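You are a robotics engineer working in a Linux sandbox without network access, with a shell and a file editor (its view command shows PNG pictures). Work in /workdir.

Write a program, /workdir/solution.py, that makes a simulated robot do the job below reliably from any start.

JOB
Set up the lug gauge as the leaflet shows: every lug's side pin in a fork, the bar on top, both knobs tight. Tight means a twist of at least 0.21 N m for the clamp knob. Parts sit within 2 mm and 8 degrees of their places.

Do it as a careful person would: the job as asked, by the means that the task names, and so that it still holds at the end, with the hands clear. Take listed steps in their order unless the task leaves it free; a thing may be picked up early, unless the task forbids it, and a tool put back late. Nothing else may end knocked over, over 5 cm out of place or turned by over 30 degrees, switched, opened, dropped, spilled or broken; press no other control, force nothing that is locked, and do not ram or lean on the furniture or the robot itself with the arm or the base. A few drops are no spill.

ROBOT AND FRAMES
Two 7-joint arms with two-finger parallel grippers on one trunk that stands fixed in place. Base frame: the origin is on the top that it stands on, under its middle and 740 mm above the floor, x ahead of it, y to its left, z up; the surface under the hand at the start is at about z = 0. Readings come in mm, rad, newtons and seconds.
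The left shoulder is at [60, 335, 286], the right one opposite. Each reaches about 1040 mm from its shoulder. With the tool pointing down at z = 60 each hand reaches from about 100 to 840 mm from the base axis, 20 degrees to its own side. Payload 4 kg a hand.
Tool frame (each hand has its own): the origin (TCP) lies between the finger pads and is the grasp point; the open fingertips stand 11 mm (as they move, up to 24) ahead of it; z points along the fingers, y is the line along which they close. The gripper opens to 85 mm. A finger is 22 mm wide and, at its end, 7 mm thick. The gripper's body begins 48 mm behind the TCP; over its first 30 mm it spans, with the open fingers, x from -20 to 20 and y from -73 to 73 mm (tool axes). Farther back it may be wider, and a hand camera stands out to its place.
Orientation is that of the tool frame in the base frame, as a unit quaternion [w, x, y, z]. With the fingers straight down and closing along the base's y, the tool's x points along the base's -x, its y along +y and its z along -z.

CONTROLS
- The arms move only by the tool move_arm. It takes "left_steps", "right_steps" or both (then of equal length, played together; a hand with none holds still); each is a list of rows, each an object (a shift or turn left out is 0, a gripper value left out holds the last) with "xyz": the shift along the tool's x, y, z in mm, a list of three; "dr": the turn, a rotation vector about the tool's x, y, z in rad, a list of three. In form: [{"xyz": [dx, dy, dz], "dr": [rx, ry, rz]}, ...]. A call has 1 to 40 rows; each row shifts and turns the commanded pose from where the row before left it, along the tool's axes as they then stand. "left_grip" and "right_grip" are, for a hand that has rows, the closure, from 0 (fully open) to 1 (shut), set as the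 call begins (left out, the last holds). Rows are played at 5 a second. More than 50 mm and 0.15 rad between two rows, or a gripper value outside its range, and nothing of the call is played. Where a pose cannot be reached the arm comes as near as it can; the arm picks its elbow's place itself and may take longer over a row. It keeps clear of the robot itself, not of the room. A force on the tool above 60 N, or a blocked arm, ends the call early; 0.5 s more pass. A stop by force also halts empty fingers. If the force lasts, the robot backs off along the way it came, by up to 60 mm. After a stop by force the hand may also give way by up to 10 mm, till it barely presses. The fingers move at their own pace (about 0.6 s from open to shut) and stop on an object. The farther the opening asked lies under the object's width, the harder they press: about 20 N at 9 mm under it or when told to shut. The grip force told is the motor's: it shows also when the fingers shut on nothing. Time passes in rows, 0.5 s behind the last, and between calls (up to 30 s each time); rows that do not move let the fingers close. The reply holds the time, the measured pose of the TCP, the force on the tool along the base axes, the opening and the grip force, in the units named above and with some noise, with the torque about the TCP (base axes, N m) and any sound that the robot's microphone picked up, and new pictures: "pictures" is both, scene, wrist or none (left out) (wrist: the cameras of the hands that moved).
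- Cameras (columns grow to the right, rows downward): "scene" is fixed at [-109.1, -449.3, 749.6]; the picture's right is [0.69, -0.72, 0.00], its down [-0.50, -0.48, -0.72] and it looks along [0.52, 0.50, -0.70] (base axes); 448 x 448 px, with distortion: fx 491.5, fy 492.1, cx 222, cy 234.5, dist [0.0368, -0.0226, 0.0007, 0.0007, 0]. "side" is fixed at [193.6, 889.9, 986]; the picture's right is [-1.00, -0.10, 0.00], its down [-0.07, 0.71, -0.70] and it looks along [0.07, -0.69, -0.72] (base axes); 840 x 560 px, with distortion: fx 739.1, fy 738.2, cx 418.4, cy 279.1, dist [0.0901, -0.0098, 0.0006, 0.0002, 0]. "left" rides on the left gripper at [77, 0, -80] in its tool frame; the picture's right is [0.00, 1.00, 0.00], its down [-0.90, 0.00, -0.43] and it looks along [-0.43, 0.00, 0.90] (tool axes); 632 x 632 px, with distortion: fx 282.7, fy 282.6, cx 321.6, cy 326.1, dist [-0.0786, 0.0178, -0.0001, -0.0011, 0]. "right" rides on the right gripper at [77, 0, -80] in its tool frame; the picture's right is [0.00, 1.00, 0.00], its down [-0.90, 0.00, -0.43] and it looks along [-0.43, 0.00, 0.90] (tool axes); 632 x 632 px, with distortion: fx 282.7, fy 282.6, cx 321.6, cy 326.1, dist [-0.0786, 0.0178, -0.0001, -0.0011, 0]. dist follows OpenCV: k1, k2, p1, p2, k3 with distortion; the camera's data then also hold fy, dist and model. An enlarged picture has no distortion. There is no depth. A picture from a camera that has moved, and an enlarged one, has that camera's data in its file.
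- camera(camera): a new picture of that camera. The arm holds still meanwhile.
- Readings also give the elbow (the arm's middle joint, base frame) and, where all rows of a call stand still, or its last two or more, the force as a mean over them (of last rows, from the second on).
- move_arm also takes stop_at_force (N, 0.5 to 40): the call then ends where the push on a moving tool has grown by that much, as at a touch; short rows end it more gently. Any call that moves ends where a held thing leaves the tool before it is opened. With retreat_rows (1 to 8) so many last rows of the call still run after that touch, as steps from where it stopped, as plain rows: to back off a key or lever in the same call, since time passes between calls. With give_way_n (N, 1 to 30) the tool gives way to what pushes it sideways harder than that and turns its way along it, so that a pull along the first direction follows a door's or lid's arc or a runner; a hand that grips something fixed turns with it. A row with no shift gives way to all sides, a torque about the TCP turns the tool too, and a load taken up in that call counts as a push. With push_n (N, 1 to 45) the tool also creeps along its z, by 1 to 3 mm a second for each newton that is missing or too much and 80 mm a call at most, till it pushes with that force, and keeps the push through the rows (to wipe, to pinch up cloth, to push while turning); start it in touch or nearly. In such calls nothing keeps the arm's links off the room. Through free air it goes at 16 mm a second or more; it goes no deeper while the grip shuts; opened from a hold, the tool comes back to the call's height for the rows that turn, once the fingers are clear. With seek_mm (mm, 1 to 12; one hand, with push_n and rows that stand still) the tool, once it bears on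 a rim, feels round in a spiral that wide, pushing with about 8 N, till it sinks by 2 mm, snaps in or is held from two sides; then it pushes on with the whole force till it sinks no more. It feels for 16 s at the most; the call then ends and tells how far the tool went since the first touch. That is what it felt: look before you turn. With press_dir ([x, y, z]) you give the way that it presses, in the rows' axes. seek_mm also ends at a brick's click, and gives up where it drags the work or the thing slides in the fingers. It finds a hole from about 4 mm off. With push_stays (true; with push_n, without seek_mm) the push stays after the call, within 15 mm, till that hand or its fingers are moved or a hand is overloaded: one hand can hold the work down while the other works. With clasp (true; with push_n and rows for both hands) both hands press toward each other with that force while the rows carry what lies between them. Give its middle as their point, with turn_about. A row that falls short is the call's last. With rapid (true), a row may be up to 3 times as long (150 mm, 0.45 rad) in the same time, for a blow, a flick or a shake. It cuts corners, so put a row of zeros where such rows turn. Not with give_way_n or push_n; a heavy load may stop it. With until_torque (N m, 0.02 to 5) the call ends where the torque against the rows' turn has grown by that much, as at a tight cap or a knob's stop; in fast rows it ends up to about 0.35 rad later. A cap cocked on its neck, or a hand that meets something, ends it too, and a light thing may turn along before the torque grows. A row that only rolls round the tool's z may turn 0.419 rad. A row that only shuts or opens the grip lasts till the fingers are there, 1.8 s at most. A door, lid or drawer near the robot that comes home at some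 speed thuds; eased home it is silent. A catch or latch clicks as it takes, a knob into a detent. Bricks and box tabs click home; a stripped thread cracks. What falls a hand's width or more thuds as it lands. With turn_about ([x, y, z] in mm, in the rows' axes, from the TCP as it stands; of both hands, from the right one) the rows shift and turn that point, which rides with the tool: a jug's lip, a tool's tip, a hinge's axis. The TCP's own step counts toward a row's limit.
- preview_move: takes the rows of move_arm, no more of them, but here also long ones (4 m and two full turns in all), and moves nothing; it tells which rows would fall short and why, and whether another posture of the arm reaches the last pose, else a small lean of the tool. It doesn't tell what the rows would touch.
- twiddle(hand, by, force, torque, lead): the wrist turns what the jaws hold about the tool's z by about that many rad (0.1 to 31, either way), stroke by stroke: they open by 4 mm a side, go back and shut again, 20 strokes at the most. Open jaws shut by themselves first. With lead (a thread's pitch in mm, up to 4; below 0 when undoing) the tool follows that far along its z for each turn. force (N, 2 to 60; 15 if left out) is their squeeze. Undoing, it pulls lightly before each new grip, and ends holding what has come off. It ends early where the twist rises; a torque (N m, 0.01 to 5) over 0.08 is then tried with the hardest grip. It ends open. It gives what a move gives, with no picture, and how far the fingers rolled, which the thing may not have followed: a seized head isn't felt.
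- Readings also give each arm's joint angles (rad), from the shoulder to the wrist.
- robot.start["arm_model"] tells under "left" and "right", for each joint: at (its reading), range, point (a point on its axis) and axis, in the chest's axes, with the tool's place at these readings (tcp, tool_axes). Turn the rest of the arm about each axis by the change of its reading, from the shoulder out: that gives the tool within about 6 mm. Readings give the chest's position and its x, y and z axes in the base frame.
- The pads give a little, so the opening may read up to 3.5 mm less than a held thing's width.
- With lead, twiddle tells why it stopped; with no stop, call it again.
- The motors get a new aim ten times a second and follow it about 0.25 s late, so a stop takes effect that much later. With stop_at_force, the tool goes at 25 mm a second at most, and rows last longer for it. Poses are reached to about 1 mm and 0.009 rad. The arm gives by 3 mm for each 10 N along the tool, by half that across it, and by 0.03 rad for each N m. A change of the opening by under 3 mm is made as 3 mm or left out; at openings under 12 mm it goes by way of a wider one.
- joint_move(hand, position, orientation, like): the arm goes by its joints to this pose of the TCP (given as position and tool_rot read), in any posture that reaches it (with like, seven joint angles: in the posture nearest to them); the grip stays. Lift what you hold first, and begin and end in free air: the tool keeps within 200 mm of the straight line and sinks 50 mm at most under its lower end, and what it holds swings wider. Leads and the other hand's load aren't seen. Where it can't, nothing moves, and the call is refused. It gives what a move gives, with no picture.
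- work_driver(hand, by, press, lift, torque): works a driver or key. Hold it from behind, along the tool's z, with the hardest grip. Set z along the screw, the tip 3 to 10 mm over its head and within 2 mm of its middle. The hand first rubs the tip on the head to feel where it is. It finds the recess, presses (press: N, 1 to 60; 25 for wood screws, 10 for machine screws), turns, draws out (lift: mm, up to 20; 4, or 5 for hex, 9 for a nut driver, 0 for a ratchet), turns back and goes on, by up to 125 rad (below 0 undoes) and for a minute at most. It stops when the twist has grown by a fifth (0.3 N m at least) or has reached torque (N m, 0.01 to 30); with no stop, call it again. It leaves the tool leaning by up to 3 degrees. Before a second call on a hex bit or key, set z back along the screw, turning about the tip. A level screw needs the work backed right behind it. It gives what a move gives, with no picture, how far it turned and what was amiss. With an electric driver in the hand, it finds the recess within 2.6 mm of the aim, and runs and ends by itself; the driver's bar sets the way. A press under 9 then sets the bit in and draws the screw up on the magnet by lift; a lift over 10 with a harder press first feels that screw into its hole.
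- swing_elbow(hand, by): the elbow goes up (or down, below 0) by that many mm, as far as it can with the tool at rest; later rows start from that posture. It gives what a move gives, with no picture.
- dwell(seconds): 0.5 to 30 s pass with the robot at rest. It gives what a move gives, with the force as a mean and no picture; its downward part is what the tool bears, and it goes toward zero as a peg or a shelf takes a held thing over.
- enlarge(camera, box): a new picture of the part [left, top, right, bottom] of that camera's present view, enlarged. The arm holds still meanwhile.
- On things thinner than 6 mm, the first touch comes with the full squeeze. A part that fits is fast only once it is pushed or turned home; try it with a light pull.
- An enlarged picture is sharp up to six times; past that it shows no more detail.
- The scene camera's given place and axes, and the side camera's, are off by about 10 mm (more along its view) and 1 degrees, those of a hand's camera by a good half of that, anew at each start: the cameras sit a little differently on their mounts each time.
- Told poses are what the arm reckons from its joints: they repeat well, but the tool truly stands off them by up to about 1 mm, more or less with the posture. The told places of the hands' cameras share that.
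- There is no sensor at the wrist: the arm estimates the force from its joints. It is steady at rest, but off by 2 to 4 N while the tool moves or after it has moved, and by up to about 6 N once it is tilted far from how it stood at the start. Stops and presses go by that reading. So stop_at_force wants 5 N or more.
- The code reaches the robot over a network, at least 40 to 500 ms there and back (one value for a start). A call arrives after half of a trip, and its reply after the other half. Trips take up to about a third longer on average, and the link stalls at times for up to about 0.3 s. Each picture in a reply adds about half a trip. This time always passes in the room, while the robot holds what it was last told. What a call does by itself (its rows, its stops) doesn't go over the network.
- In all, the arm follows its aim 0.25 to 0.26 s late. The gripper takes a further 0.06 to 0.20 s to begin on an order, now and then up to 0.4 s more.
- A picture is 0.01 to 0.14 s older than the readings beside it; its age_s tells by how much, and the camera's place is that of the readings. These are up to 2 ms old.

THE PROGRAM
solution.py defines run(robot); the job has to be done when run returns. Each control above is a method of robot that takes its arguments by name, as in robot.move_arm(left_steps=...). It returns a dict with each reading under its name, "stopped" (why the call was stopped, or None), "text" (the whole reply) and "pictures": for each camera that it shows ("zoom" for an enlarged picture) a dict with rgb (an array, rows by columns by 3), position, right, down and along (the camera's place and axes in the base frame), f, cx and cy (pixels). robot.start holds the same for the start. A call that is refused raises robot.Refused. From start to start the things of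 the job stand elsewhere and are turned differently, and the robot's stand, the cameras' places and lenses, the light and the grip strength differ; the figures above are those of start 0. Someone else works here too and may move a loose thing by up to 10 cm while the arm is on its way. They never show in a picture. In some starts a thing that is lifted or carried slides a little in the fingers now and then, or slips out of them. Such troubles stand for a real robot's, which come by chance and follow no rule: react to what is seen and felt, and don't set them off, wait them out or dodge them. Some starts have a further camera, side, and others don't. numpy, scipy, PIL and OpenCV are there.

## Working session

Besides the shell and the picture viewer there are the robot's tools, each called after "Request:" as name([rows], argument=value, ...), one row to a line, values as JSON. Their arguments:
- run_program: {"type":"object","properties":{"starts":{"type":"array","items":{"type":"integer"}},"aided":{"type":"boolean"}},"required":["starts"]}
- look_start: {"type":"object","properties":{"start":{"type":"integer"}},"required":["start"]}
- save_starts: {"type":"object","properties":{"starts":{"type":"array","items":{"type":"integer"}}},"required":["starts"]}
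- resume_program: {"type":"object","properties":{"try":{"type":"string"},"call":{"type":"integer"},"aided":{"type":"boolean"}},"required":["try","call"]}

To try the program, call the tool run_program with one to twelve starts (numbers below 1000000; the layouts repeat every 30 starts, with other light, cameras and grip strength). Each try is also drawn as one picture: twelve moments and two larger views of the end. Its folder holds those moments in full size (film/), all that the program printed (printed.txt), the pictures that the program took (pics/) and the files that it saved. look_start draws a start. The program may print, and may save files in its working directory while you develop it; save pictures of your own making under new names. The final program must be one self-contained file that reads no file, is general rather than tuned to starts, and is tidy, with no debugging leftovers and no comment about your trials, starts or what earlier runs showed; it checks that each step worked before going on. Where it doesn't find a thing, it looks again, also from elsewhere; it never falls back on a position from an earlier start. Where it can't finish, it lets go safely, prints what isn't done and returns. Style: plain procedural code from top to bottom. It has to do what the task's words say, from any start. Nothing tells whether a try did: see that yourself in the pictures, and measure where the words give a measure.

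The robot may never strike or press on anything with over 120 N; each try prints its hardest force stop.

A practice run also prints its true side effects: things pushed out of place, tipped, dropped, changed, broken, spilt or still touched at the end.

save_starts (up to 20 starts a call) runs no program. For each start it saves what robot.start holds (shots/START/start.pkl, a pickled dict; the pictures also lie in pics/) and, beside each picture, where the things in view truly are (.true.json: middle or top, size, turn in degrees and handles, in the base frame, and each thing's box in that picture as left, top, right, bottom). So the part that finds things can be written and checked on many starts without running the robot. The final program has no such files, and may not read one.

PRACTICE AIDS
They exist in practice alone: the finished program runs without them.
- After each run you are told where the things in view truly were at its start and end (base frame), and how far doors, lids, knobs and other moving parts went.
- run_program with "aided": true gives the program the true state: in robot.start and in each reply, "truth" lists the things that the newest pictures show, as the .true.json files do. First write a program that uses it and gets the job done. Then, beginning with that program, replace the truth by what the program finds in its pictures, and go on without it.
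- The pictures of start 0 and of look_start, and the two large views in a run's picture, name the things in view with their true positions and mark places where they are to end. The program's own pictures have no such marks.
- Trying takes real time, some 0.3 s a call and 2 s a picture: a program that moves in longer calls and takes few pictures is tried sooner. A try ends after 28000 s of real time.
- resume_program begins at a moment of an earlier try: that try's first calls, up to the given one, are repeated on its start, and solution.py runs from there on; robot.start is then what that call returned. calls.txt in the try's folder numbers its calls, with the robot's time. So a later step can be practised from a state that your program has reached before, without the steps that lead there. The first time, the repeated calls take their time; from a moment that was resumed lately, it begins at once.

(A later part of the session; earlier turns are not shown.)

```bash
cd /workdir && cat src/e_arm.py src/f_survey.py
```

```text
# ---------------------------------------------------------------- arms and their cameras

HANDS = {'left': 1, 'right': -1}
TRAVEL_Z = 130.0
FULL_WIDTH = 85.2


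class Trouble(Exception):
    """A step did not work."""


def other(hand):
    return 'right' if hand == 'left' else 'left'


def upright(x, y, z, way=0.0):
    """The tool pointing down, with its camera toward the bearing way."""
    return at(x, y, z, way) @ np.diag([1.0, -1, -1, 1])


def tool_of(job, hand):
    w, x, y, z = job['now'][hand + '_tool_rot']
    return frame(Rotation.from_quat([x, y, z, w]).as_matrix(), job['now'][hand + '_position'])


def shoulder(hand):
    return np.array([60.0, 335.0 * HANDS[hand], 286.0])


def reach_of(hand, T):
    """The line from the shoulder to the wrist."""
    return T[:3, 3] - 309.5 * T[:3, 2] - shoulder(hand)


def twist_of(hand, T):
    """How far the camera is turned from facing outward, which is about what the last joint has to give."""
    way = bearing(reach_of(hand, T))
    swing = np.cross(T[:3, 2], [0, 0, -1])
    level = turn(swing / (norm(swing) + 1e-9) * np.arccos(np.clip(-T[2, 2], -1, 1)))
    return wrap(bearing(level @ T[:3, 0]) - way)


def strain(hand, T):
    """How awkward this pose of the tool is for the arm; infinite where it is out of reach."""
    reach, twist, lean = reach_of(hand, T), abs(twist_of(hand, T)), np.pi - tilt_of(T)
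    room = norm((put(T, [[77, 0, -80], [20, 0, -200]]) - shoulder(other(hand)))[:, :2], axis=1).min()
    if norm(reach) < 250 or norm(reach[:2]) > 712 or twist > 2.75 or lean > 0.96 or room < 100:
        return np.inf
    stretch = max(0, 275 - norm(reach)) / 25 + max(0, norm(reach) - 620) / 30 + max(0, 160 - room) / 15
    stretch += max(0, -HANDS[hand] * reach[1] - 540) / 20
    return stretch + 1.5 * max(0, twist - 1.7) + 2 * lean ** 2


def between(A, B):
    """Poses on the straight way from A to B, a row apart, without A."""
    shift, spin = B[:3, 3] - A[:3, 3], rotvec(inv(A) @ B)
    count = int(max(norm(shift) / 46, norm(spin) / 0.14)) + 1
    return [frame(A[:3, :3] @ turn(spin * t), A[:3, 3] + shift * t) for t in np.arange(1, count + 1) / count]


def path(hand, A, B, twist=None):
    """Poses from A on to B that keep off the arm's own foot and within the last joint's range."""
    start = twist_of(hand, A)
    if twist is not None:
        start = twist + wrap(start - twist)
    spin = twist_of(hand, B) - start + wrap(bearing(reach_of(hand, B)) - bearing(reach_of(hand, A)))
    lean = rotvec((turn([0, 0, spin]) @ A[:3, :3]).T @ B[:3, :3])
    least = min(norm(reach_of(hand, A)[:2]), norm(reach_of(hand, B)[:2]), 260)
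    poses = [A]
    for t in np.linspace(0, 1, int(max(norm(B[:3, 3] - A[:3, 3]) / 35, (abs(spin) + norm(lean)) / 0.13)) + 2)[1:]:
        T = frame(turn([0, 0, spin * t]) @ A[:3, :3] @ turn(lean * t), A[:3, 3] + t * (B[:3, 3] - A[:3, 3]))
        out = reach_of(hand, T)[:2]
        T[:2, 3] += out * max(0, least / norm(out) - 1)
        poses += between(poses[-1], T)
    return poses[1:]


def route(job, hand, stops):
    """Poses from the hand's present aim through the stops."""
    poses = [job['aim'][hand]]
    twist = -HANDS[hand] * job['now'][hand + '_joint angles'][6]
    for B in stops:
        poses += path(hand, poses[-1], B, twist if len(poses) == 1 else None)
    return poses


def overhead(A, B):
    """The stops on the way from A to B over everything on the table."""
    return [at(z=TRAVEL_Z - T[2, 3]) @ T for T in (A, B) if T[2, 3] < TRAVEL_Z - 8] + [B]


def rows_of(poses):
    return [{'xyz': D[:3, 3].tolist(), 'dr': rotvec(D).tolist()} for D in (inv(a) @ b for a, b in zip(poses, poses[1:]))]


def reachable(job, hand, stops):
    poses = route(job, hand, stops)
    rows = rows_of([poses[k] for k in np.unique(np.linspace(0, len(poses) - 1, 40).round().astype(int))])
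    reply = job['robot'].preview_move(**{hand + '_steps': rows})
    if 'every row is in reach' not in reply['text']: log('preview', reply['text'][:600])  # DBG
    return 'every row is in reach' in reply['text']


def play(job, paths, width=None, **options):
    """Moves the hands through their poses, with the fingers going to width; tells why it stopped, if it did."""
    rows = {hand: rows_of(poses) for hand, poses in paths.items()}
    count = max(map(len, rows.values())) + 1
    if width is not None:
        options.update({hand + '_grip': float(np.clip(1 - width / FULL_WIDTH, 0, 1)) for hand in paths})
    for k in range(0, count, 40):
        steps = {hand + '_steps': (r + [{}] * count)[k:min(count, k + 40)] for hand, r in rows.items()}
        job['now'] = job['robot'].move_arm(**steps, **options)
        if job['now']['stopped']:
            log('STOP', job['now']['stopped'], job['now']['time_s'])  # DBG
            break
    for hand, poses in paths.items():
        lost = job['now']['stopped'] or not is_near(poses[-1], tool_of(job, hand), 6, 0.06)
        job['aim'][hand] = tool_of(job, hand) if lost else poses[-1]
    return job['now']['stopped']


def move(job, hand, stops, width=None):
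    """Through the stops in free air. The readings, which scatter round the commanded pose, then correct the aim."""
    stopped = play(job, {hand: route(job, hand, stops)}, width)
    T, off = tool_of(job, hand), inv(stops[-1]) @ tool_of(job, hand)
    if stopped or not is_near(stops[-1], T, 6, 0.06):
        log('MISS', ypr(stops[-1]), off[:3, 3], rotvec(off), job['now'][hand + '_joint angles'], job['now']['text'][-500:])  # DBG
        raise Trouble(stopped or 'the arm fell short of its aim')
    nearer = stops[-1] @ step_of(np.r_[0.3 * off[:3, 3], 0.2 * rotvec(off)])
    job['aim'][hand] = nearer if is_near(stops[-1], T, 2.5, 0.02) else T


def travel(job, hand, goal, width=None):
    move(job, hand, overhead(job['aim'][hand], goal), width)


def settle(job, hand, goal):
    """Goes to a goal close by, and again while the tool stands too far beside it."""
    for _ in range(4):
        move(job, hand, [goal])
        off = inv(goal) @ tool_of(job, hand)
        log('  settle', off[:3, 3], (rotvec(off) * 1000).round())  # DBG
        if norm(off[:2, 3]) < 0.65 and abs(rotvec(off)[2]) < 0.005:
            break


def press_on(job, hand, goal, force=10):
    """Straight on to the goal or till a touch, and eases off there; returns how far (mm) the tool lacked."""
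    way = goal[:3, 3] - job['aim'][hand][:3, 3]
    way /= norm(way)
    stopped = play(job, {hand: route(job, hand, [goal])}, stop_at_force=force)
    lack = (goal[:3, 3] - tool_of(job, hand)[:3, 3]) @ way
    e = inv(goal) @ tool_of(job, hand)  # DBG
    log('  press', e[:3, 3], (rotvec(e) * 1000).round(), job['now'][hand + '_wrist_force'])  # DBG
    if not stopped and lack > 1.5:
        play(job, {hand: [goal, at(*(0.5 - lack) * way) @ goal]})
    return lack


def take_posture(job, hand, angles):
    """Brings the arm to rest, by its joints, in the posture nearest to these angles that keeps the tool where it is."""
    now, robot = job['now'], job['robot']
    with suppress(robot.Refused):
        job['now'] = robot.joint_move(hand=hand, position=now[hand + '_position'], orientation=now[hand + '_tool_rot'],
                                      like=[float(a) for a in angles])
    log('posture', hand, now[hand + '_joint angles'], job['now'][hand + '_joint angles'], job['now']['stopped'])  # DBG


def feel_in(job, hand, goal, force):
    """Presses down and feels round for the way in; returns how far (mm) the tool then stands above the goal."""
    down = -job['aim'][hand][2, :3]
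    job['now'] = job['robot'].move_arm(**{hand + '_steps': [{}] * 3}, push_n=force, seek_mm=3, press_dir=down.tolist())
    job['aim'][hand] = tool_of(job, hand)
    e = inv(goal) @ tool_of(job, hand)  # DBG
    log('  feel', e[:3, 3], (rotvec(e) * 1000).round(), job['now'][hand + '_wrist_force'], job['now']['stopped'], [l for l in job['now']['text'].split('\n') if not l.startswith(('left_', 'right_', 'chest'))])  # DBG
    if not job['now']['stopped']:
        # The arm still strains toward where it felt last.
        take_posture(job, hand, job['now'][hand + '_joint angles'])
    return (tool_of(job, hand) - goal)[2, 3]


def fingers(job, hand, width):
    play(job, {hand: [job['aim'][hand]] * 3}, width)


def parking(hand):
    return upright(360, 600 * HANDS[hand], 260)


def raise_elbow(job, hand):
    """Swings the elbow up. A shoulder or wrist that has flipped over costs reach, so it is turned back beside the work."""
    if abs(job['now'][hand + '_joint angles'][2]) > 0.4:
        job['now'] = job['robot'].swing_elbow(hand=hand, by=200)
    q, home = job['now'][hand + '_joint angles'], parking(hand)
    if abs(q[2]) > 2 or abs(q[4]) > 2 or q[5] < -0.5:
        play(job, {hand: route(job, hand, overhead(job['aim'][hand], home))})
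        first, last = -HANDS[hand] * bearing(reach_of(hand, home)), -HANDS[hand] * twist_of(hand, home)
        take_posture(job, hand, [first, 0.2, 0, 1.7, 0, 1.25, last])


def take_turn(job, hand):
    """Makes room for this hand to work."""
    idle = other(hand)
    if norm((tool_of(job, idle) - parking(idle))[:3, 3]) > 20:
        travel(job, idle, parking(idle))
    job['hand'] = hand
    raise_elbow(job, hand)


def told_place(pic):
    return frame(np.c_[pic['right'], pic['down'], pic['along']], pic['position'])


def view_of(job, hand, pic):
    told = told_place(pic)
    return make_view(pic, told @ job['skew'][hand], told @ inv(job['mount'][hand]), job['now'][hand + '_width'])


def enlarged(job, hand, box):
    return view_of(job, hand, job['robot'].enlarge(camera=hand, box=[int(b) for b in box])['pictures']['zoom'])


def picture(job, hand, point, radius):
    """An enlarged view of what lies within radius (mm) of the point."""
    lens = job['lens'][hand]
    C = put(inv(tool_of(job, hand) @ job['mount'][hand] @ job['skew'][hand]), point)
    r2 = (C[0] ** 2 + C[1] ** 2) / C[2] ** 2
    u = C[:2] / C[2] * (1 + lens['dist'][0] * r2 + lens['dist'][1] * r2 ** 2) * lens['f'] + [lens['cx'], lens['cy']]
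    size = lens['rgb'].shape[0]
    half = int(np.clip(radius * lens['f'] / C[2], size / 12 + 1, size / 2 - 1))
    u = np.clip(u, half, size - half).astype(int)
    return enlarged(job, hand, [u[0] - half, u[1] - half, u[0] + half, u[1] + half])


def look_twice(job, centre, radius):
    """Close views from two sides of what lies within radius (mm) of centre; none if no hand gets there."""
    options = []
    for hand in HANDS:
        spot = upright(*centre[:2], 170 if radius > 120 else TRAVEL_Z, bearing(centre - shoulder(hand)))
        for x, y in grid(range(-90, 91, 30), (0, 40, -40)):
            stops = [spot @ at(x - 27, y + 55 * side) for side in (-1, 1)]
            cost = max(strain(hand, T) for T in stops) + np.hypot(x, y) / 25 + 0.7 * (hand != job['hand'])
            options += [(cost, hand, stops)] * int(cost < np.inf)
    for _, hand, stops in sorted(options, key=lambda option: option[0])[:10]:
        take_turn(job, hand)
        if reachable(job, hand, overhead(job['aim'][hand], stops[0]) + stops[1:]):
            views = []
            for T in stops:
                travel(job, hand, T, FULL_WIDTH)
                views.append(picture(job, hand, centre, radius))
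            return views
    return []


# ---------------------------------------------------------------- calibration and survey

def straighten(pic):
    """The picture without lens distortion."""
    def matrix(fy):
        return np.array([[pic['f'], 0, pic['cx']], [0, fy, pic['cy']], [0, 0, 1]])
    rgb = cv2.undistort(pic['rgb'], matrix(pic.get('fy', pic['f'])), np.array(pic['dist']), None, matrix(pic['f']))
    return dict(pic, rgb=rgb)


def pad_terms(views, first):
    """Terms that lay the finger pads on the views; x[first:first + 6] moves the camera on its mount."""
    return [(PADS[side], v, lambda x, T=inv(v['cam']) @ v['tool'] @ at(0, side * v['width'] / 2, tip_z(v['width'])):
             inv(step_of(x[first:first + 6])) @ T, ()) for v in views for side in PADS]


def skew_camera(job, hand, x, views):
    job['skew'][hand] = job['skew'][hand] @ step_of(x)
    for view in views:
        view['cam'] = view['cam'] @ step_of(x)


def calibrate_on_fingers(job):
    """Finds how each hand's camera truly sits, from its own fingers open and nearly shut."""
    views = {hand: [view_of(job, hand, straighten(job['lens'][hand]))] for hand in HANDS}
    play(job, {hand: [job['aim'][hand]] * 4 for hand in HANDS}, 21)
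    shifts = grid(np.arange(-18, 19), np.arange(-18, 19), np.arange(-32, 33, 2))
    spread = [8, 8, 12, 0.012, 0.012, 0.012]
    for hand in HANDS:
        views[hand].append(picture(job, hand, put(tool_of(job, hand), [0, 0, 5]), 32))
        terms = pad_terms(views[hand], 0)
        scores = sum(shift_scores(pad, view, pose(np.zeros(6)), -shifts) for pad, view, pose, _ in terms)
        fits = []
        for _ in range(6):
            best = shifts[scores.argmax()]
            scores[norm(shifts - best, axis=1) < 2.5] = -1
            fits.append(fit(terms, np.r_[best, 0, 0, 0], spread, [0.7, 0.4, 0.25]))
        x, _ = fit(terms, max(fits, key=lambda f: f[1])[0], spread, [0.2, 0.12, 0.12])
        log('fingers', hand, x[:3], np.degrees(x[3:]), _)  # DBG
        skew_camera(job, hand, x, views[hand])
    return views


def calibrate_on_board(job, finger_views, views):
    """Refines the cameras' places together with the board and the base, which lie level."""
    terms = []
    for k, hand in enumerate(HANDS):
        terms += pad_terms(finger_views[hand], 6 * k)
        for view in views[hand]:
            for j, kind in ((12, 'board'), (15, 'base')):
                def pose(x, k=k, j=j, cam=view['cam'], T=job[kind]):
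                    return inv(cam @ step_of(x[6 * k:6 * k + 6])) @ T @ at(x[j], x[j + 1], x[18], x[j + 2])
                covers = [(MODELS['base'], job['base'], 0.0)] if kind == 'board' else []
                terms.append((MODELS[kind], view, pose, view['covers'] + covers))
    spread = 2 * [3, 3, 3, 0.02, 0.02, 0.02] + 2 * [5, 5, 0.05] + [3]
    x, _ = fit(terms, np.zeros(19), spread, [1.5, 1, 0.6, 0.4, 0.25, 0.15, 0.15])
    log('board cal', x, _)  # DBG
    for k, hand in enumerate(HANDS):
        skew_camera(job, hand, x[6 * k:6 * k + 6], views[hand])
    for j, kind in ((12, 'board'), (15, 'base')):
        job[kind] = job[kind] @ at(x[j], x[j + 1], x[18], x[j + 2])


def overview(job, round_):
    """Views of the whole table from both hands; each round looks from other places."""
    x, y = [(310, 0), (270, 50), (370, -50), (230, -30)][round_ % 4]
    views = {hand: [] for hand in HANDS}
    for hand in HANDS:
        if tool_of(job, hand)[2, 3] < 250:
            play(job, {hand: route(job, hand, [at(z=200 - tool_of(job, hand)[2, 3]) @ tool_of(job, hand)])})
        raise_elbow(job, hand)
    for station in (500, 290, 80):
        goals = {'left': upright(x, y + station, 320), 'right': upright(x, y + station - 420, 320)}
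        play(job, {hand: route(job, hand, [goals[hand]]) for hand in HANDS}, FULL_WIDTH)
        for hand in HANDS:
            size = job['lens'][hand]['rgb'].shape[0]
            views[hand].append(enlarged(job, hand, [size / 6, 0, size * 5 / 6, size * 2 / 3]))
    return views


def level_guesses(kind, views, centre, z):
    """Rough places for the board or the base, lying level with its origin at the height z."""
    found = search(kind, views, centre, 330, 4, orientations(3, 180), [0], 2, (20, np.pi))
    return [at(*T[:2, 3], z, bearing(T[:, 0]) + flip) for flip in (0, np.pi) for _, T in found]


def fit_level(kind, views, guesses, sigmas, parts=()):
    """The best level place for the board or the base; parts on it are fitted along."""
    fits = []
    for T in guesses:
        shift, share = fit_group([(kind, T)] + [(k, T @ seat) for k, seat in parts], views, T,
                                 [5, 5, 1.5, 1e-4, 1e-4, 0.1], sigmas)
        fits.append((shift @ T, share))
    T, share = max(fits, key=lambda f: f[1])
    log(kind, ypr(T), [round(f[1], 2) for f in fits])  # DBG
    if share < 0.26:
        raise Trouble(f'the {kind} was not found')
    return T


def study_base(job):
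    """Fixes the base's place by a close look, and also the way it faces as long as it is bare."""
    views = look_twice(job, job['base'][:3, 3], 165)
    guesses = [job['base'] @ at(x, y) for x, y in grid((-2.5, 2.5), (-3, 0, 3))]
    T = fit_level('base', views, guesses, [2, 1.3, 0.8, 0.5], job['placed'])
    job['base'] = fit_level('base', views, [T] if job['placed'] else [T, T @ at(yaw=np.pi)], [0.5, 0.3, 0.2], job['placed'])
    dbg('base', views, [('base', job['base'])])  # DBG


def on_base(job):
    """The base and the parts that have been set, as (kind, place)."""
    return [('base', job['base'])] + [(kind, job['base'] @ seat) for kind, seat in job['placed']]


def over_base(job, kind, T):
    return gap_to(MODELS['base'], put(inv(job['base']) @ T, MODELS[kind]['P']) * [1, 1, 0]).min() <= 0


def clashes(job, kind, T):
    """Whether a part at T would overlap one of its kind that has been set."""
    model = MODELS[kind]
    P = put(T, np.vstack([model['P'], model['solids'][0].mean(0)]))
    return any(gap_to(model, put(inv(U), P)).min() < -2.5 for k, U in on_base(job) if k == kind)


def in_seats(job, kind, P):
    """Which of the points lie where a part of this kind has been set."""
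    return np.any([norm((P - middle(k, T))[:, :2], axis=1) < 9 * (k == kind) for k, T in on_base(job)], axis=0)


def doubt(job, kind, P):
    """What speaks against a loose part at each point: far off the board, on the leaflet, in the robot or the base."""
    Q = put(inv(job['board']), P) * [1, 1, 0]
    barred = (norm(P[:, :2], axis=1) < 100) | ((np.abs(Q[:, 0]) < 300) & (Q[:, 1] > 165)) | in_seats(job, kind, P)
    barred |= (np.abs(put(inv(job['base']), P) - [0, 0, -16]) < [144, 35, 16]).all(1)
    return barred + 0.002 * np.maximum(0, gap_to(BOARD_SLAB, Q) - 60)


def survey(job):
    """Looks over the table for the board, the base and the parts that are still to be set."""
    by_hand = overview(job, job['surveys'])
    job['surveys'] += 1
    views, coarse = by_hand['left'] + by_hand['right'], [3, 2, 1.2, 0.7]
    if job['finger_views']:
        job['board'] = fit_level('board', views, level_guesses('board', views, (320, 50, 10 + MODELS['board']['mid'][2]), 10), coarse)
    x, y, level = job['board'][:3, 3]
    guesses = level_guesses('base', views, (x, y, level + 32), level + 16)
    if job['placed']:
        guesses = [T for T in [job['base']] + guesses if T[:, 0] @ job['base'][:, 0] > 0]
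    job['base'] = fit_level('base', views, guesses, coarse, job['placed'])
    if job['finger_views']:
        calibrate_on_board(job, job['finger_views'], by_hand)
        job['finger_views'] = None
    study_base(job)
    for kind in dict(steps_left(job)):
        count, z = {'red': (2, 8), 'white': (4, 8), 'bar': (3, 14)}.get(kind, (14, 7))
        covers = [(BOARD_PADS, job['board'], 0.0), (MODELS['base'], job['base'], 0.0)] if kind == 'white' else []
        areas = [((x, y, level + z), 520, count, covers)]
        if job['surveys'] > 1:
            areas.append((put(job['base'], [0, 0, 14]), 165, count // 2, ()))
        job['loose'][kind] = sight(kind, views, areas, lambda P: doubt(job, kind, P))
        log('survey', kind, [middle(kind, T).round().astype(int).tolist() for T in job['loose'][kind][:5]])  # DBG
```

```bash
cd /workdir && cat src/g_plan.py; sed -n 1,260p src/h_job.py
```

```text
# ---------------------------------------------------------------- choosing a grasp

def hold(axis, centre, width, spare, depths, slides, cost=0.0, least_pitch=0.0):
    """Two faces to grip: the fingers close along axis, open by spare, and reach past centre by a depth."""
    return {'axis': np.array(axis, float), 'centre': np.array(centre, float), 'width': width, 'least': width - 4,
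            'open': width + spare, 'depths': depths, 'slides': slides, 'cost': cost,
            'pitches': PITCHES[np.abs(PITCHES) >= least_pitch]}


PITCHES = np.radians([0, 7, -7] + [k * a for a in range(15, 181, 15) for k in (1, -1)])
ROLLS = np.radians([0, 6, -6, 12, -12])
LUG_HOLDS = [hold((1, 0, 0), (0, 0, 8), 10, 7, (3.3, 2.2, 5, 0.5), (0, 2.5, -2.5, 5, -5, 8, -8)),
             hold((0, 1, 0), (14, 0, 1.2), 11, 7, (4, 2, 6), (0, 3, -3, 6, -6), 6.0),
             hold((0, 1, 0), (0, 0, 6.63), 11, 6, (-3.5,), (0, 3, -3, 6, -6), 7.0, 2.5)]
BLOCK_HOLDS = [hold((0, 1, 0), (x, 0, 6), 49, spare, (3.5, 1), (0, 9, -9), cost + 0.1 * abs(x))
               for x in range(-32, 33, 16) for spare, cost in ((12, 0.0), (6, 1.5))]
HOLDS = {'gold': LUG_HOLDS, 'black': LUG_HOLDS, 'red': BLOCK_HOLDS, 'white': BLOCK_HOLDS,
         'bar': [hold((0, 1, 0), (0, 0, 5), 18, spare, (3, 1), (0, 12, -12), cost) for spare, cost in ((10, 0.0), (6, 1.5))],
         'knob': [hold((np.cos(a), np.sin(a), 0), (0, 0, 10), 28.8, 10, (4, 2, 0.5), (0, 6, -6))
                  for a in np.radians(np.arange(15, 180, 30))]}
# Ways to set down a part that lies on its head, so that it stays turned halfway: (rotation, height of letting go).
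HALFWAY = {'knob': [(turn([a, 0, 0]) @ turn([0, 0, b]), 0) for a, b in np.radians(grid((90, 99), range(15, 360, 30)))],
           **{lug: [(turn([0, -np.pi / 2, 0]), 0), (turn([side * np.pi / 2, 0, 0]), 0), (turn([0, -2.02, 0]), 6)]
              for lug, side in LUG_SIDE.items()}}
# The table, and the room that the leaflet may take behind the board, in the board's frame.
SURROUNDS = make_body([box(-900, 900, -600, 600, -60, -10),
                       np.array([[x, y, z] for x in (-310, 310) for y, z in ((150, -10), (345, 265), (400, -10))])])


@lru_cache
def gripper(width):
    above = [box(-20, 20, -45, 45, -78, -48), lathe(0, 0, [(45, -78), (45, -200)], 8), box(45, 100, -24, 24, -120, -62)]
    return make_model(finger_solids(width) + above, spacing=3)


def clearance(width, T, obstacles):
    """The least gap (mm, up to 5) between the gripper at T and the obstacles (body, place)."""
    hand, least = gripper(width), 5.0
    points = put(T, hand['P'])
    for body, place in obstacles:
        P = put(inv(place), points)
        P = P[((P > body['corners'].min(0) - 5) & (P < body['corners'].max(0) + 5)).all(1)]
        if len(P):
            least = min(least, gap_to(body, P).min(), gap_to(hand, put(inv(T) @ place, body['corners'])).min())
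    return least


def obstacles_of(job, taken):
    """All that stands about, as (body, place), but for the one part of the kind that is being taken."""
    loose = [(kind, T) for kind, found in job['loose'].items() for T in found[:max(0, missing(job, kind) - (kind == taken))]]
    return [(SURROUNDS, job['board']), (MODELS['board'], job['board'])] + [(MODELS[k], T) for k, T in on_base(job) + loose]


def free_places(job, kind, R):
    """Roomy places on the bare board for a part that rests turned by R, at any yaw, where both hands reach well."""
    model, board = MODELS[kind], job['board']
    centre, eye = board[:3, 3], put(board, [0, 0, 1e5])
    bare = shadow(BOARD_SLAB, board, eye, centre, 250, 2)
    for body, place in [(BOARD_PADS, board)] + obstacles_of(job, kind)[2:]:
        bare *= 1 - shadow(body, place, eye, centre, 250, 2)
    room = 2 * cv2.distanceTransform(bare.astype(np.uint8), cv2.DIST_L2, 3)
    rest = frame(R, -R @ model['mid'])
    spots = put(board, grid(range(-285, 286, 15), range(-120, 121, 10), [-put(rest, model['corners'])[:, 2].min()]))
    places = []
    for yaw in bearing(board[:, 0]) + np.arange(12) * np.pi / 6:
        outline = put(at(yaw=yaw) @ rest, model['P'][::3])
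        u = ((spots[:, None] + outline - centre)[..., :2] / 2 + 250).astype(int)
        gaps = np.minimum(room[u[..., 1], u[..., 0]].min(1), min(40, 900 / model['radius'] + 8))
        merits = gaps - 0.03 * norm(spots[:, :2] - [340, 0], axis=1)
        places += [(merits[k], at(*spots[k], yaw) @ rest) for k in np.argsort(-merits)[:2] if gaps[k] > 5]
    return [place for merit, place in places if merit > max(m for m, _ in places) - 6]


def grasps(kind, T, along=0):
    """Ways to grip a part that lies at T, so far along it. The pads undo a roll, so 'shut' may differ from 'come'."""
    for way in HOLDS[kind]:
        for y in (way['axis'], -way['axis']):
            level = frame(np.c_[np.cross(y, [0, 0, -1]), y, [0, 0, -1]], way['centre'] + [along, 0, 0])
            for pitch, roll in grid(way['pitches'], ROLLS):
                shut = level @ step_of([0, 0, 0, 0, pitch, 0])
                come = shut @ step_of([0, 0, 0, roll, 0, 0])
                if (T @ come)[2, 2] > -0.57:
                    continue
                for depth in way['depths']:
                    for slide in way['slides']:
                        back = at(slide, 0, depth - tip_z(way['width']))
                        cost = way['cost'] + 4 * min(abs(pitch), 0.5) + 22 * abs(roll) + 0.1 * abs(slide)
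                        cost += 1.2 * (way['depths'][0] - depth if depth <= way['depths'][0] else 0.5)
                        yield {'way': way, 'come': come @ back, 'shut': shut @ back, 'cost': cost}


def pinches(kind, T, obstacles):
    """Ways to nip a small part at T, and nothing else with it, between any two spots that face each other."""
    model = MODELS[kind]
    for R in orientations(15, 180, (0, 15, 30, 45), 20):
        tool = inv(T) @ frame(R, middle(kind, T)) @ upright(0, 0, 0)
        P = put(inv(tool), model['P'])
        for tip in np.arange(P[:, 2].min() + 4, P[:, 2].max(), 1.5):
            reached = P[P[:, 2] < tip]
            low, high = reached[:, 1].min(), reached[:, 1].max()
            a, b = (P[(P[:, 2] < tip - 1.5) & (np.abs(P[:, 1] - y) < 0.5)] for y in (low, high))
            slant = norm((a[:, None] - b)[..., ::2], axis=2).min(initial=np.inf) / (high - low)
            if slant > 0.45:
                continue
            centre = np.r_[(a[:, 0].mean() + b[:, 0].mean()) / 2, (low + high) / 2, tip]
            way = dict(hold(tool[:3, 1], put(tool, centre), round(high - low), 6, (), ()), least=1.5)
            cover = tip - max(a[:, 2].min(), b[:, 2].min())
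            for slide in (0, 6, -6):
                come = tool @ at(*centre) @ at(slide, 0, -tip_z(way['width']))
                cost = 14 * slant + 16 / cover + 0.15 * (norm(centre[:2]) + abs(slide))
                if clearance(way['width'], T @ come, obstacles) > 0.3:
                    yield from ({'way': way, 'come': U, 'shut': U, 'cost': cost} for U in (come, come @ at(yaw=np.pi)))


def pick_options(job, T, ways):
    """(cost, hand, grasp) for each way to take the part at T that a hand can reach, the cheapest first."""
    options = [(grasp['cost'] + strain(hand, T @ grasp['come']) + 0.7 * (hand != job['hand']), hand, grasp)
               for grasp in ways for hand in HANDS]
    return sorted((option for option in options if option[0] < np.inf), key=lambda option: option[0])


def crowding(job, width, tool, obstacles):
    """The cost of having the open fingers close to things; it grows with each setback."""
    gap = clearance(width, tool, obstacles)
    return np.inf if gap < 0.7 else 1.5 * (1 + job['wary']) * max(0, min(2.2 + job['wary'], 5) - gap)


def plan_carry(job, kind, T, options, goals):
    """The best hand and grasp to take a part from T to one of the goals, or None."""
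    obstacles, plans = obstacles_of(job, kind), []
    for cost, hand, grasp in options:
        if not goals or len(plans) > 5 and cost > sorted(p['cost'] for p in plans)[5]:
            break
        width = grasp['way']['open']
        if 'crowding' not in grasp:
            grasp['crowding'] = crowding(job, width, T @ grasp['come'], obstacles + [(MODELS[kind], T)])
        if grasp['crowding'] < np.inf:
            ease, k = min((strain(hand, goal @ grasp['shut']), k) for k, goal in enumerate(goals))
            if ease < np.inf:
                cost += ease + grasp['crowding'] + crowding(job, width, goals[k] @ grasp['shut'], obstacles)
                cost += min(crowding(job, grasp['way']['width'], goals[k] @ grasp['shut'], obstacles), 2.5)
                plans += [dict(grasp, cost=cost, hand=hand, goal=goals[k])] * int(cost < np.inf)
    for plan in sorted(plans, key=lambda p: p['cost'])[:12]:
        hand, pick, drop = plan['hand'], T @ plan['come'], plan['goal'] @ plan['shut']
        take_turn(job, hand)
        if reachable(job, hand, overhead(tool_of(job, hand), pick) + overhead(pick, drop)):
            log('plan', hand, round(plan['cost'], 1), 'z', plan['come'][:3, 2], 'y', plan['come'][:3, 1], 'tcp', plan['come'][:3, 3], 'open', plan['way']['open'],  # DBG
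                'twist', round(twist_of(hand, pick), 2), round(twist_of(hand, drop), 2), 'span', norm(reach_of(hand, pick)).round())  # DBG
            return plan
    return None


def plan_aside(job, kind, T, options):
    """A carry that sets the part down where and how it is easier to take again, or None.

    It is stood upright if that can be done, a part on its head is turned halfway, or else it is only swung round.
    Where the hand cannot lean far enough, the part is let go tipped and settles by itself.
    A small part whose faces cannot be reached is nipped where it stands out, and brought into the open.
    """
    tips = [turn(np.multiply(axis, a)) for a in (0.45, -0.45, 0.62, -0.62) for axis in ((1, 0, 0), (0, 1, 0))]
    halfway = HALFWAY.get(kind, []) if tilt_of(T) > 1.8 else []
    for R, height in [(R, 0) for R in [np.eye(3)] + tips] + halfway + [(R, 6) for R in tips[:4]]:
        plan = plan_carry(job, kind, T, options, [at(z=height) @ place for place in free_places(job, kind, R)])
        if plan:
            return plan
    places = free_places(job, kind, T[:3, :3])
    plan = plan_carry(job, kind, T, options, [place for place in places if is_near(place, at(yaw=1.5) @ T, np.inf, 0.6)])
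    if plan or MODELS[kind]['radius'] > 30:
        return plan
    return plan_carry(job, kind, T, pick_options(job, T, pinches(kind, T, obstacles_of(job, kind))), places)


# ---------------------------------------------------------------- taking a part

def close_look(job, kind, centre):
    """Looks at what lies near centre; returns its place if it is a loose part of this kind."""
    centre = np.r_[centre[:2], max(centre[2], job['board'][2, 3] + 4)]
    radius = MODELS[kind]['radius']
    views = look_twice(job, centre, radius + 20)
    if not views:
        return None
    tilts = (0,) if radius > 100 else (0, 15) if radius > 30 else (0, 18, 36)
    T, share = locate(kind, views, centre, 18, tilts, covers=[(MODELS['base'], job['base'], 0.0)])
    share *= not clashes(job, kind, T)
    if share < 0.47:
        tumbled = locate_tumbled(kind, views, centre, lambda P: in_seats(job, kind, P))
        if tumbled[1] > (share if radius < 30 else 0.5):
            T, share = tumbled
    log('close', kind, job['hand'], ypr(T), round(share, 2))  # DBG
    dbg('close', views, [(kind, T)])  # DBG
    if share < (0.41 if radius < 30 else 0.36) or clashes(job, kind, T):
        return None
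    return T if kind not in LUG_SIDE or lug_colour(views, T) == kind else None


def find_part(job, kind):
    """The place of the next loose part of this kind; it is taken off the lists of sightings."""
    for _ in range(min(len(job['loose'][kind]), missing(job, kind) + 7)):
        T = close_look(job, kind, middle(kind, job['loose'][kind].pop(0)))
        if T is not None:
            for k, found in job['loose'].items():
                found[:] = [U for U in found if norm((middle(k, U) - middle(kind, T))[:2]) > 12]
            return T
    raise Trouble(f'no {kind} part was found')


def sift(job, kind, T, seat):
    """Looks closely at the small things sighted near the part at T or its seat; tells whether any was only a shadow."""
    points, dropped = np.array([middle(kind, T), middle(kind, job['base'] @ seat)]), False
    for k in (*LUG_SIDE, 'knob'):
        found, n = job['loose'][k], 0
        while n < min(len(found), missing(job, k) - (k == kind)):
            if norm((points - middle(k, found[n]))[:, :2], axis=1).min() < 50:
                U = close_look(job, k, middle(k, found[n]))
                if U is None or norm(middle(k, U) - points[0]) < 6:
                    del found[n]
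                    dropped = True
                    continue
                found[n] = U
            n += 1
    return dropped


def excess_width(job, hand, way):
    """How much wider the fingers stand than on the part's two faces."""
    width = job['now'][hand + '_width']
    if not way['least'] < width < way['width'] + 4:
        raise Trouble('the part is not between the fingers')
    return width - way['width']


def pick(job, kind, T, plan, lift=25):
    """Grips the part, notes its place in the tool's frame and lifts it."""
    hand, way = plan['hand'], plan['way']
    travel(job, hand, T @ plan['come'] @ at(z=-40), way['open'])
    view = picture(job, hand, middle(kind, T), min(MODELS[kind]['radius'] + 8, 110))
    T0 = T  # DBG
    fits = [fit_pose(kind, [view], at(x, y) @ T, [1, 1, 0.5, 0.02, 0.02, 0.05], [1, 0.6, 0.3, 0.2, 0.15])
            for x, y in [(0, 0), *grid((-1.6, 1.6), (-1.6, 1.6))]]
    T, share = max(fits, key=lambda f: f[1] + 0.05 * (f is fits[0]))
    log('pregrasp', T[:3, 3] - T0[:3, 3], np.degrees(rotvec(T @ inv(T0))), round(share, 2))  # DBG
    dbg('pre', [view], [(kind, T)])  # DBG
    if share < 0.35:
        raise Trouble('the part is no longer where it was')
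    move(job, hand, [T @ plan['come'] @ at(z=-17)])
    if press_on(job, hand, T @ plan['come']) > 2:
        job['wary'] += 1
        raise Trouble('the fingers met something')
    held = inv(tool_of(job, hand)) @ T
    fingers(job, hand, 0)
    log('grip', job['now'][hand + '_width'], job['now'][hand + '_finger_force'], job['now'][hand + '_wrist_force'])  # DBG
    if excess_width(job, hand, way) < 0.7:
        axis, centre = held[:3, :3] @ way['axis'], put(held, way['centre'])
        square = turn(np.cross(axis, [0, np.sign(axis[1]), 0])) @ held[:3, :3]
        held = frame(square, centre * [1, 0, 1] - square @ way['centre'])
    job['held'] = {'kind': kind, 'way': way, 'from': T, 'T': held}
    job['last'] = kind, T
    move(job, hand, [at(z=lift) @ job['aim'][hand]])


def release(job, hand):
    """Opens the fingers and draws them back; the part's place becomes the first one to look at again."""
    held, job['held'] = job['held'], None
    job['last'] = held['kind'], tool_of(job, hand) @ held['T']
    fingers(job, hand, held['way']['open'])
    move(job, hand, [job['aim'][hand] @ at(z=-30)])


def set_down(job, hand, place):
    """Lowers the held part onto the board till it touches, and lets go."""
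    goal = place @ inv(job['held']['T'])
    travel(job, hand, at(z=18) @ goal)
    press_on(job, hand, at(z=-2.5) @ goal, 8)
    release(job, hand)


def let_go(job):
    """Frees the working hand: what it still holds is put down on the bare board, or else where it came from."""
    hand, held = job['hand'], job['held']
    if held and job['now'][hand + '_width'] > 2:
        T = tool_of(job, hand) @ held['T']
        places = free_places(job, held['kind'], turn([0, 0, -bearing(T[:, 0])]) @ T[:3, :3])
        try:
            set_down(job, hand, min(places or [held['from']], key=lambda place: strain(hand, place @ inv(held['T']))))
            return
        except Trouble as trouble:
            print('While putting a part down:', trouble)
    job['held'] = None
    fingers(job, hand, job['now'][hand + '_width'] + 8)
    play(job, {hand: route(job, hand, [job['aim'][hand] @ at(z=-30)])})


# ---------------------------------------------------------------- setting a part

# Heights (mm) above its seat at which a part is lined up, and the radius that the pictures take in.
HOVERS = {'red': (24, 12), 'white': (24, 12), 'gold': (20, 8), 'black': (20, 8), 'bar': (40, 28), 'knob': (40, 19)}
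SIGHTS = {'red': 75, 'white': 75, 'gold': 36, 'black': 36, 'bar': 150, 'knob': 60}
SEAT_TURNS = {'bar': (0, np.pi), 'knob': np.arange(12) * np.pi / 6}
THREAD_START = 7.5


def held_place(kind, view, held, wide):
    """The held part's place in the tool's frame, as the view shows it, and the share of its edges found."""
    T, pivot = view['tool'] @ held, view['tool'] @ at(*middle(kind, held))

    def refit(spread, guesses):
        shift, _ = max((fit_group([(kind, T)], [view], pivot, spread, [1, 0.6, 0.3], guess=g) for g in guesses), key=lambda f: f[1])
        last, share = fit_group([(kind, shift @ T)], [view], pivot, spread, [0.25, 0.15, 0.12])
        return inv(view['tool']) @ last @ shift @ T, share
    pitches = np.linspace(-0.2, 0.2, 3 + 2 * int(MODELS[kind]['radius'] / 25))
    square = refit([2, 0.3, 2, 0.01, 0.15, 0.01], grid([0], [0], (0, -3, 3, 6), [0], pitches, [0]) if wide else [np.zeros(6)])
    if kind not in LUG_SIDE or square[1] > 0.55:
        return square
    # The pads give, so a lug that was taken aslant may stay so.
    aslant = refit([3, 1, 3, 0.1, 0.3, 0.1], grid((-2, 2), [0], (-4, 0, 4), (-0.1, 0, 0.1), (-0.25, 0, 0.25), [0]))
    return aslant if aslant[1] > square[1] + 0.08 else square


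def support_of(job, kind, seat):
    """What a part is lined up by, with places in the base's frame."""
    if kind in LUG_SIDE:
        return [(k, T) for k, T in job['placed'] if k in BLOCK_SIDE and T[0, 3] * seat[0, 3] > 0]
    return [('base', np.eye(4))] + [(k, T) for k, T in job['placed'] if (k == 'bar' if kind == 'knob' else k != kind)]


def base_place(job, kind, seat, view, base, covers):
    """The base's place as this view shows it near the seat, and the share of edges found."""
    def refit(T, rise, sigmas):
        things = [(k, T @ U) for k, U in support_of(job, kind, seat)]
        shift, share = fit_group(things, [view], at(*(T @ seat)[:3, 3]), [2, 2, rise, 0.002, 0.002, 0.02], sigmas, covers)
        return shift @ T, share
    fits = [refit(at(x, y) @ base, 0.01, [1.2, 0.7, 0.4]) for x, y in [(0, 0), *grid((-1.8, 1.8), (-1.8, 1.8))]]
    return refit(max(fits, key=lambda f: f[1])[0], 0.7, [0.4, 0.25, 0.15])


def line_up(job, hand, seat):
    """Brings the held part just over its seat; returns the tool's pose that seats it, and the base's place."""
    held, base = job['held'], job['base']
    kind = held['kind']
    for k, lift in enumerate(HOVERS[kind]):
        goal = at(z=lift) @ base @ seat @ inv(held['T'])
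        if norm((goal - job['aim'][hand])[:2, 3]) < 12:
            move(job, hand, [goal])
        else:
            travel(job, hand, goal)
        if excess_width(job, hand, held['way']) > 0.7:
            raise Trouble('the part sits askew in the fingers')
        view = picture(job, hand, put(base @ seat, [0, 0, lift / 2 + 5]), SIGHTS[kind])
        h0, b0 = held['T'], base  # DBG
        T, share = held_place(kind, view, held['T'], not k)
        base, ground = base_place(job, kind, seat, view, base, [(MODELS[kind], view['tool'] @ T, 1.0)])
        log('hover', lift, 'held', middle(kind, T) - middle(kind, h0), np.degrees(rotvec(T @ inv(h0))), round(share, 2),  # DBG
            'base', (base @ seat - b0 @ seat)[:3, 3], np.degrees(rotvec(base @ inv(b0)))[2].round(2), round(ground, 2), job['now'][hand + '_width'])  # DBG
        dbg('hover', [view], [(kind, view['tool'] @ T)] + [(k, base @ U) for k, U in support_of(job, kind, seat)])  # DBG
        if kind in LUG_SIDE and ground < 0.36:
            take_back(job, *support_of(job, kind, seat)[0])
        if share < 0.3 or ground < 0.2:
            raise Trouble('the part or its seat is not as expected')
        held['T'] = T
    return base @ seat @ inv(held['T']), base


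def is_seated(job, kind, seat, hand, base):
    """Whether a fresh view shows the part in its seat."""
    view = picture(job, hand, middle(kind, base @ seat), SIGHTS[kind])
    base, _ = base_place(job, kind, seat, view, base, [(MODELS[kind], base @ seat, 1.0)])
    above = [(MODELS[k], base @ U, 0.5) for k, U in job['placed'] if U[2, 3] > seat[2, 3] + 1]
    T, share = fit_pose(kind, [view], base @ seat, [1, 1, 0.5, 0.05, 0.05, 0.05], [0.8, 0.5, 0.3, 0.2, 0.15], above)
    off = inv(base @ seat) @ T
    log('seated', off[:3, 3], np.degrees(rotvec(off)), round(share, 2))  # DBG
    dbg('seated', [view], [(kind, T)])  # DBG
    corners, limit = MODELS[kind]['corners'], 2.6 if kind in BLOCK_SIDE else 1.6
    return share > 0.42 and norm(off[:3, 3]) < limit and norm(put(off, corners) - corners, axis=1).max() < limit + 0.9


def is_set(job, kind, seat):
    """Whether a look from above shows the part in its seat, or a knob on its stud."""
    if kind == 'knob':
        return knob_rise(job, seat) < THREAD_START + 2
    return is_seated(job, kind, seat, look_down(job, (job['base'] @ seat)[:3, 3], 90), job['base'])


def catch_studs(job, hand, goal, radius):
    """Circles the held bar down over the studs' tips; tells whether both ends are seen to have gone on.

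    Pressed down with one end still on a stud's top, the bar would tip in the fingers and jam.
    """
    held, tips = job['held'], STUD_TOP - BAR_SEAT[2, 3]
    for depth, rows in ((3.5, 72), (6.5, 36)):
        start, k = (job['aim'][hand] - goal)[2, 3], np.arange(1, rows + 1)
        r = radius * np.minimum(1, np.minimum(k, rows - k) / 5) * (0.8 + 0.2 * np.cos(0.3 * k))
        sway = np.c_[r * np.cos(0.8 * k), r * np.sin(0.8 * k), start + (tips - depth - start) * k / rows]
        poses = [at(*s) @ goal @ at(yaw=a) for s, a in zip(sway, 0.004 * r * np.sin(0.47 * k))]
        if play(job, {hand: [job['aim'][hand]] + poses}):
            return False
        view = picture(job, hand, middle('bar', job['aim'][hand] @ held['T']), SIGHTS['bar'])
        T, share = held_place('bar', view, held['T'], True)
        ends = put(inv(goal @ held['T']) @ view['tool'] @ T, [[-STUD_X, 0, 0], [STUD_X, 0, 0]])[:, 2] - tips
        log('  catch', depth, ends, round(share, 2), job['now'][hand + '_wrist_force'], (rotvec(inv(goal) @ view['tool']) * 1000).round())  # DBG
        if share < 0.3 or ends.min() > -2 or np.ptp(ends) > 8:
            return False
    return ends.max() < -2.5


def insert(job, hand, goal, slack):
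    """Presses the held part down to the goal, feeling for the way in where it catches; tells whether it got there."""
    for push in (press_on, press_on, feel_in, feel_in, feel_in):
        lack = push(job, hand, goal, 10)
        log('lack', round(lack, 2))  # DBG
        if lack < slack:
            return True
    return False


def place(job, hand, seat):
    """Puts the held part into its seat, and a knob onto the start of its stud's thread."""
    kind = job['held']['kind']
    rise, slack = THREAD_START * (kind == 'knob'), 3.3 if kind in LUG_SIDE else 1.8
    for attempt in range(4):
        goal, base = line_up(job, hand, seat)
        job['last'] = kind, at(z=5) @ base @ seat
        settle(job, hand, at(z=HOVERS[kind][1] - 1.5) @ goal)
        if kind == 'bar' and not catch_studs(job, hand, goal, 1.8 + 0.6 * attempt):
            continue
        if insert(job, hand, at(z=rise) @ goal, slack):
            release(job, hand)
            if is_set(job, kind, seat) if kind == 'knob' else is_seated(job, kind, seat, hand, base):
                return
            break
    raise Trouble(f'the {kind} part did not go into its seat')
```

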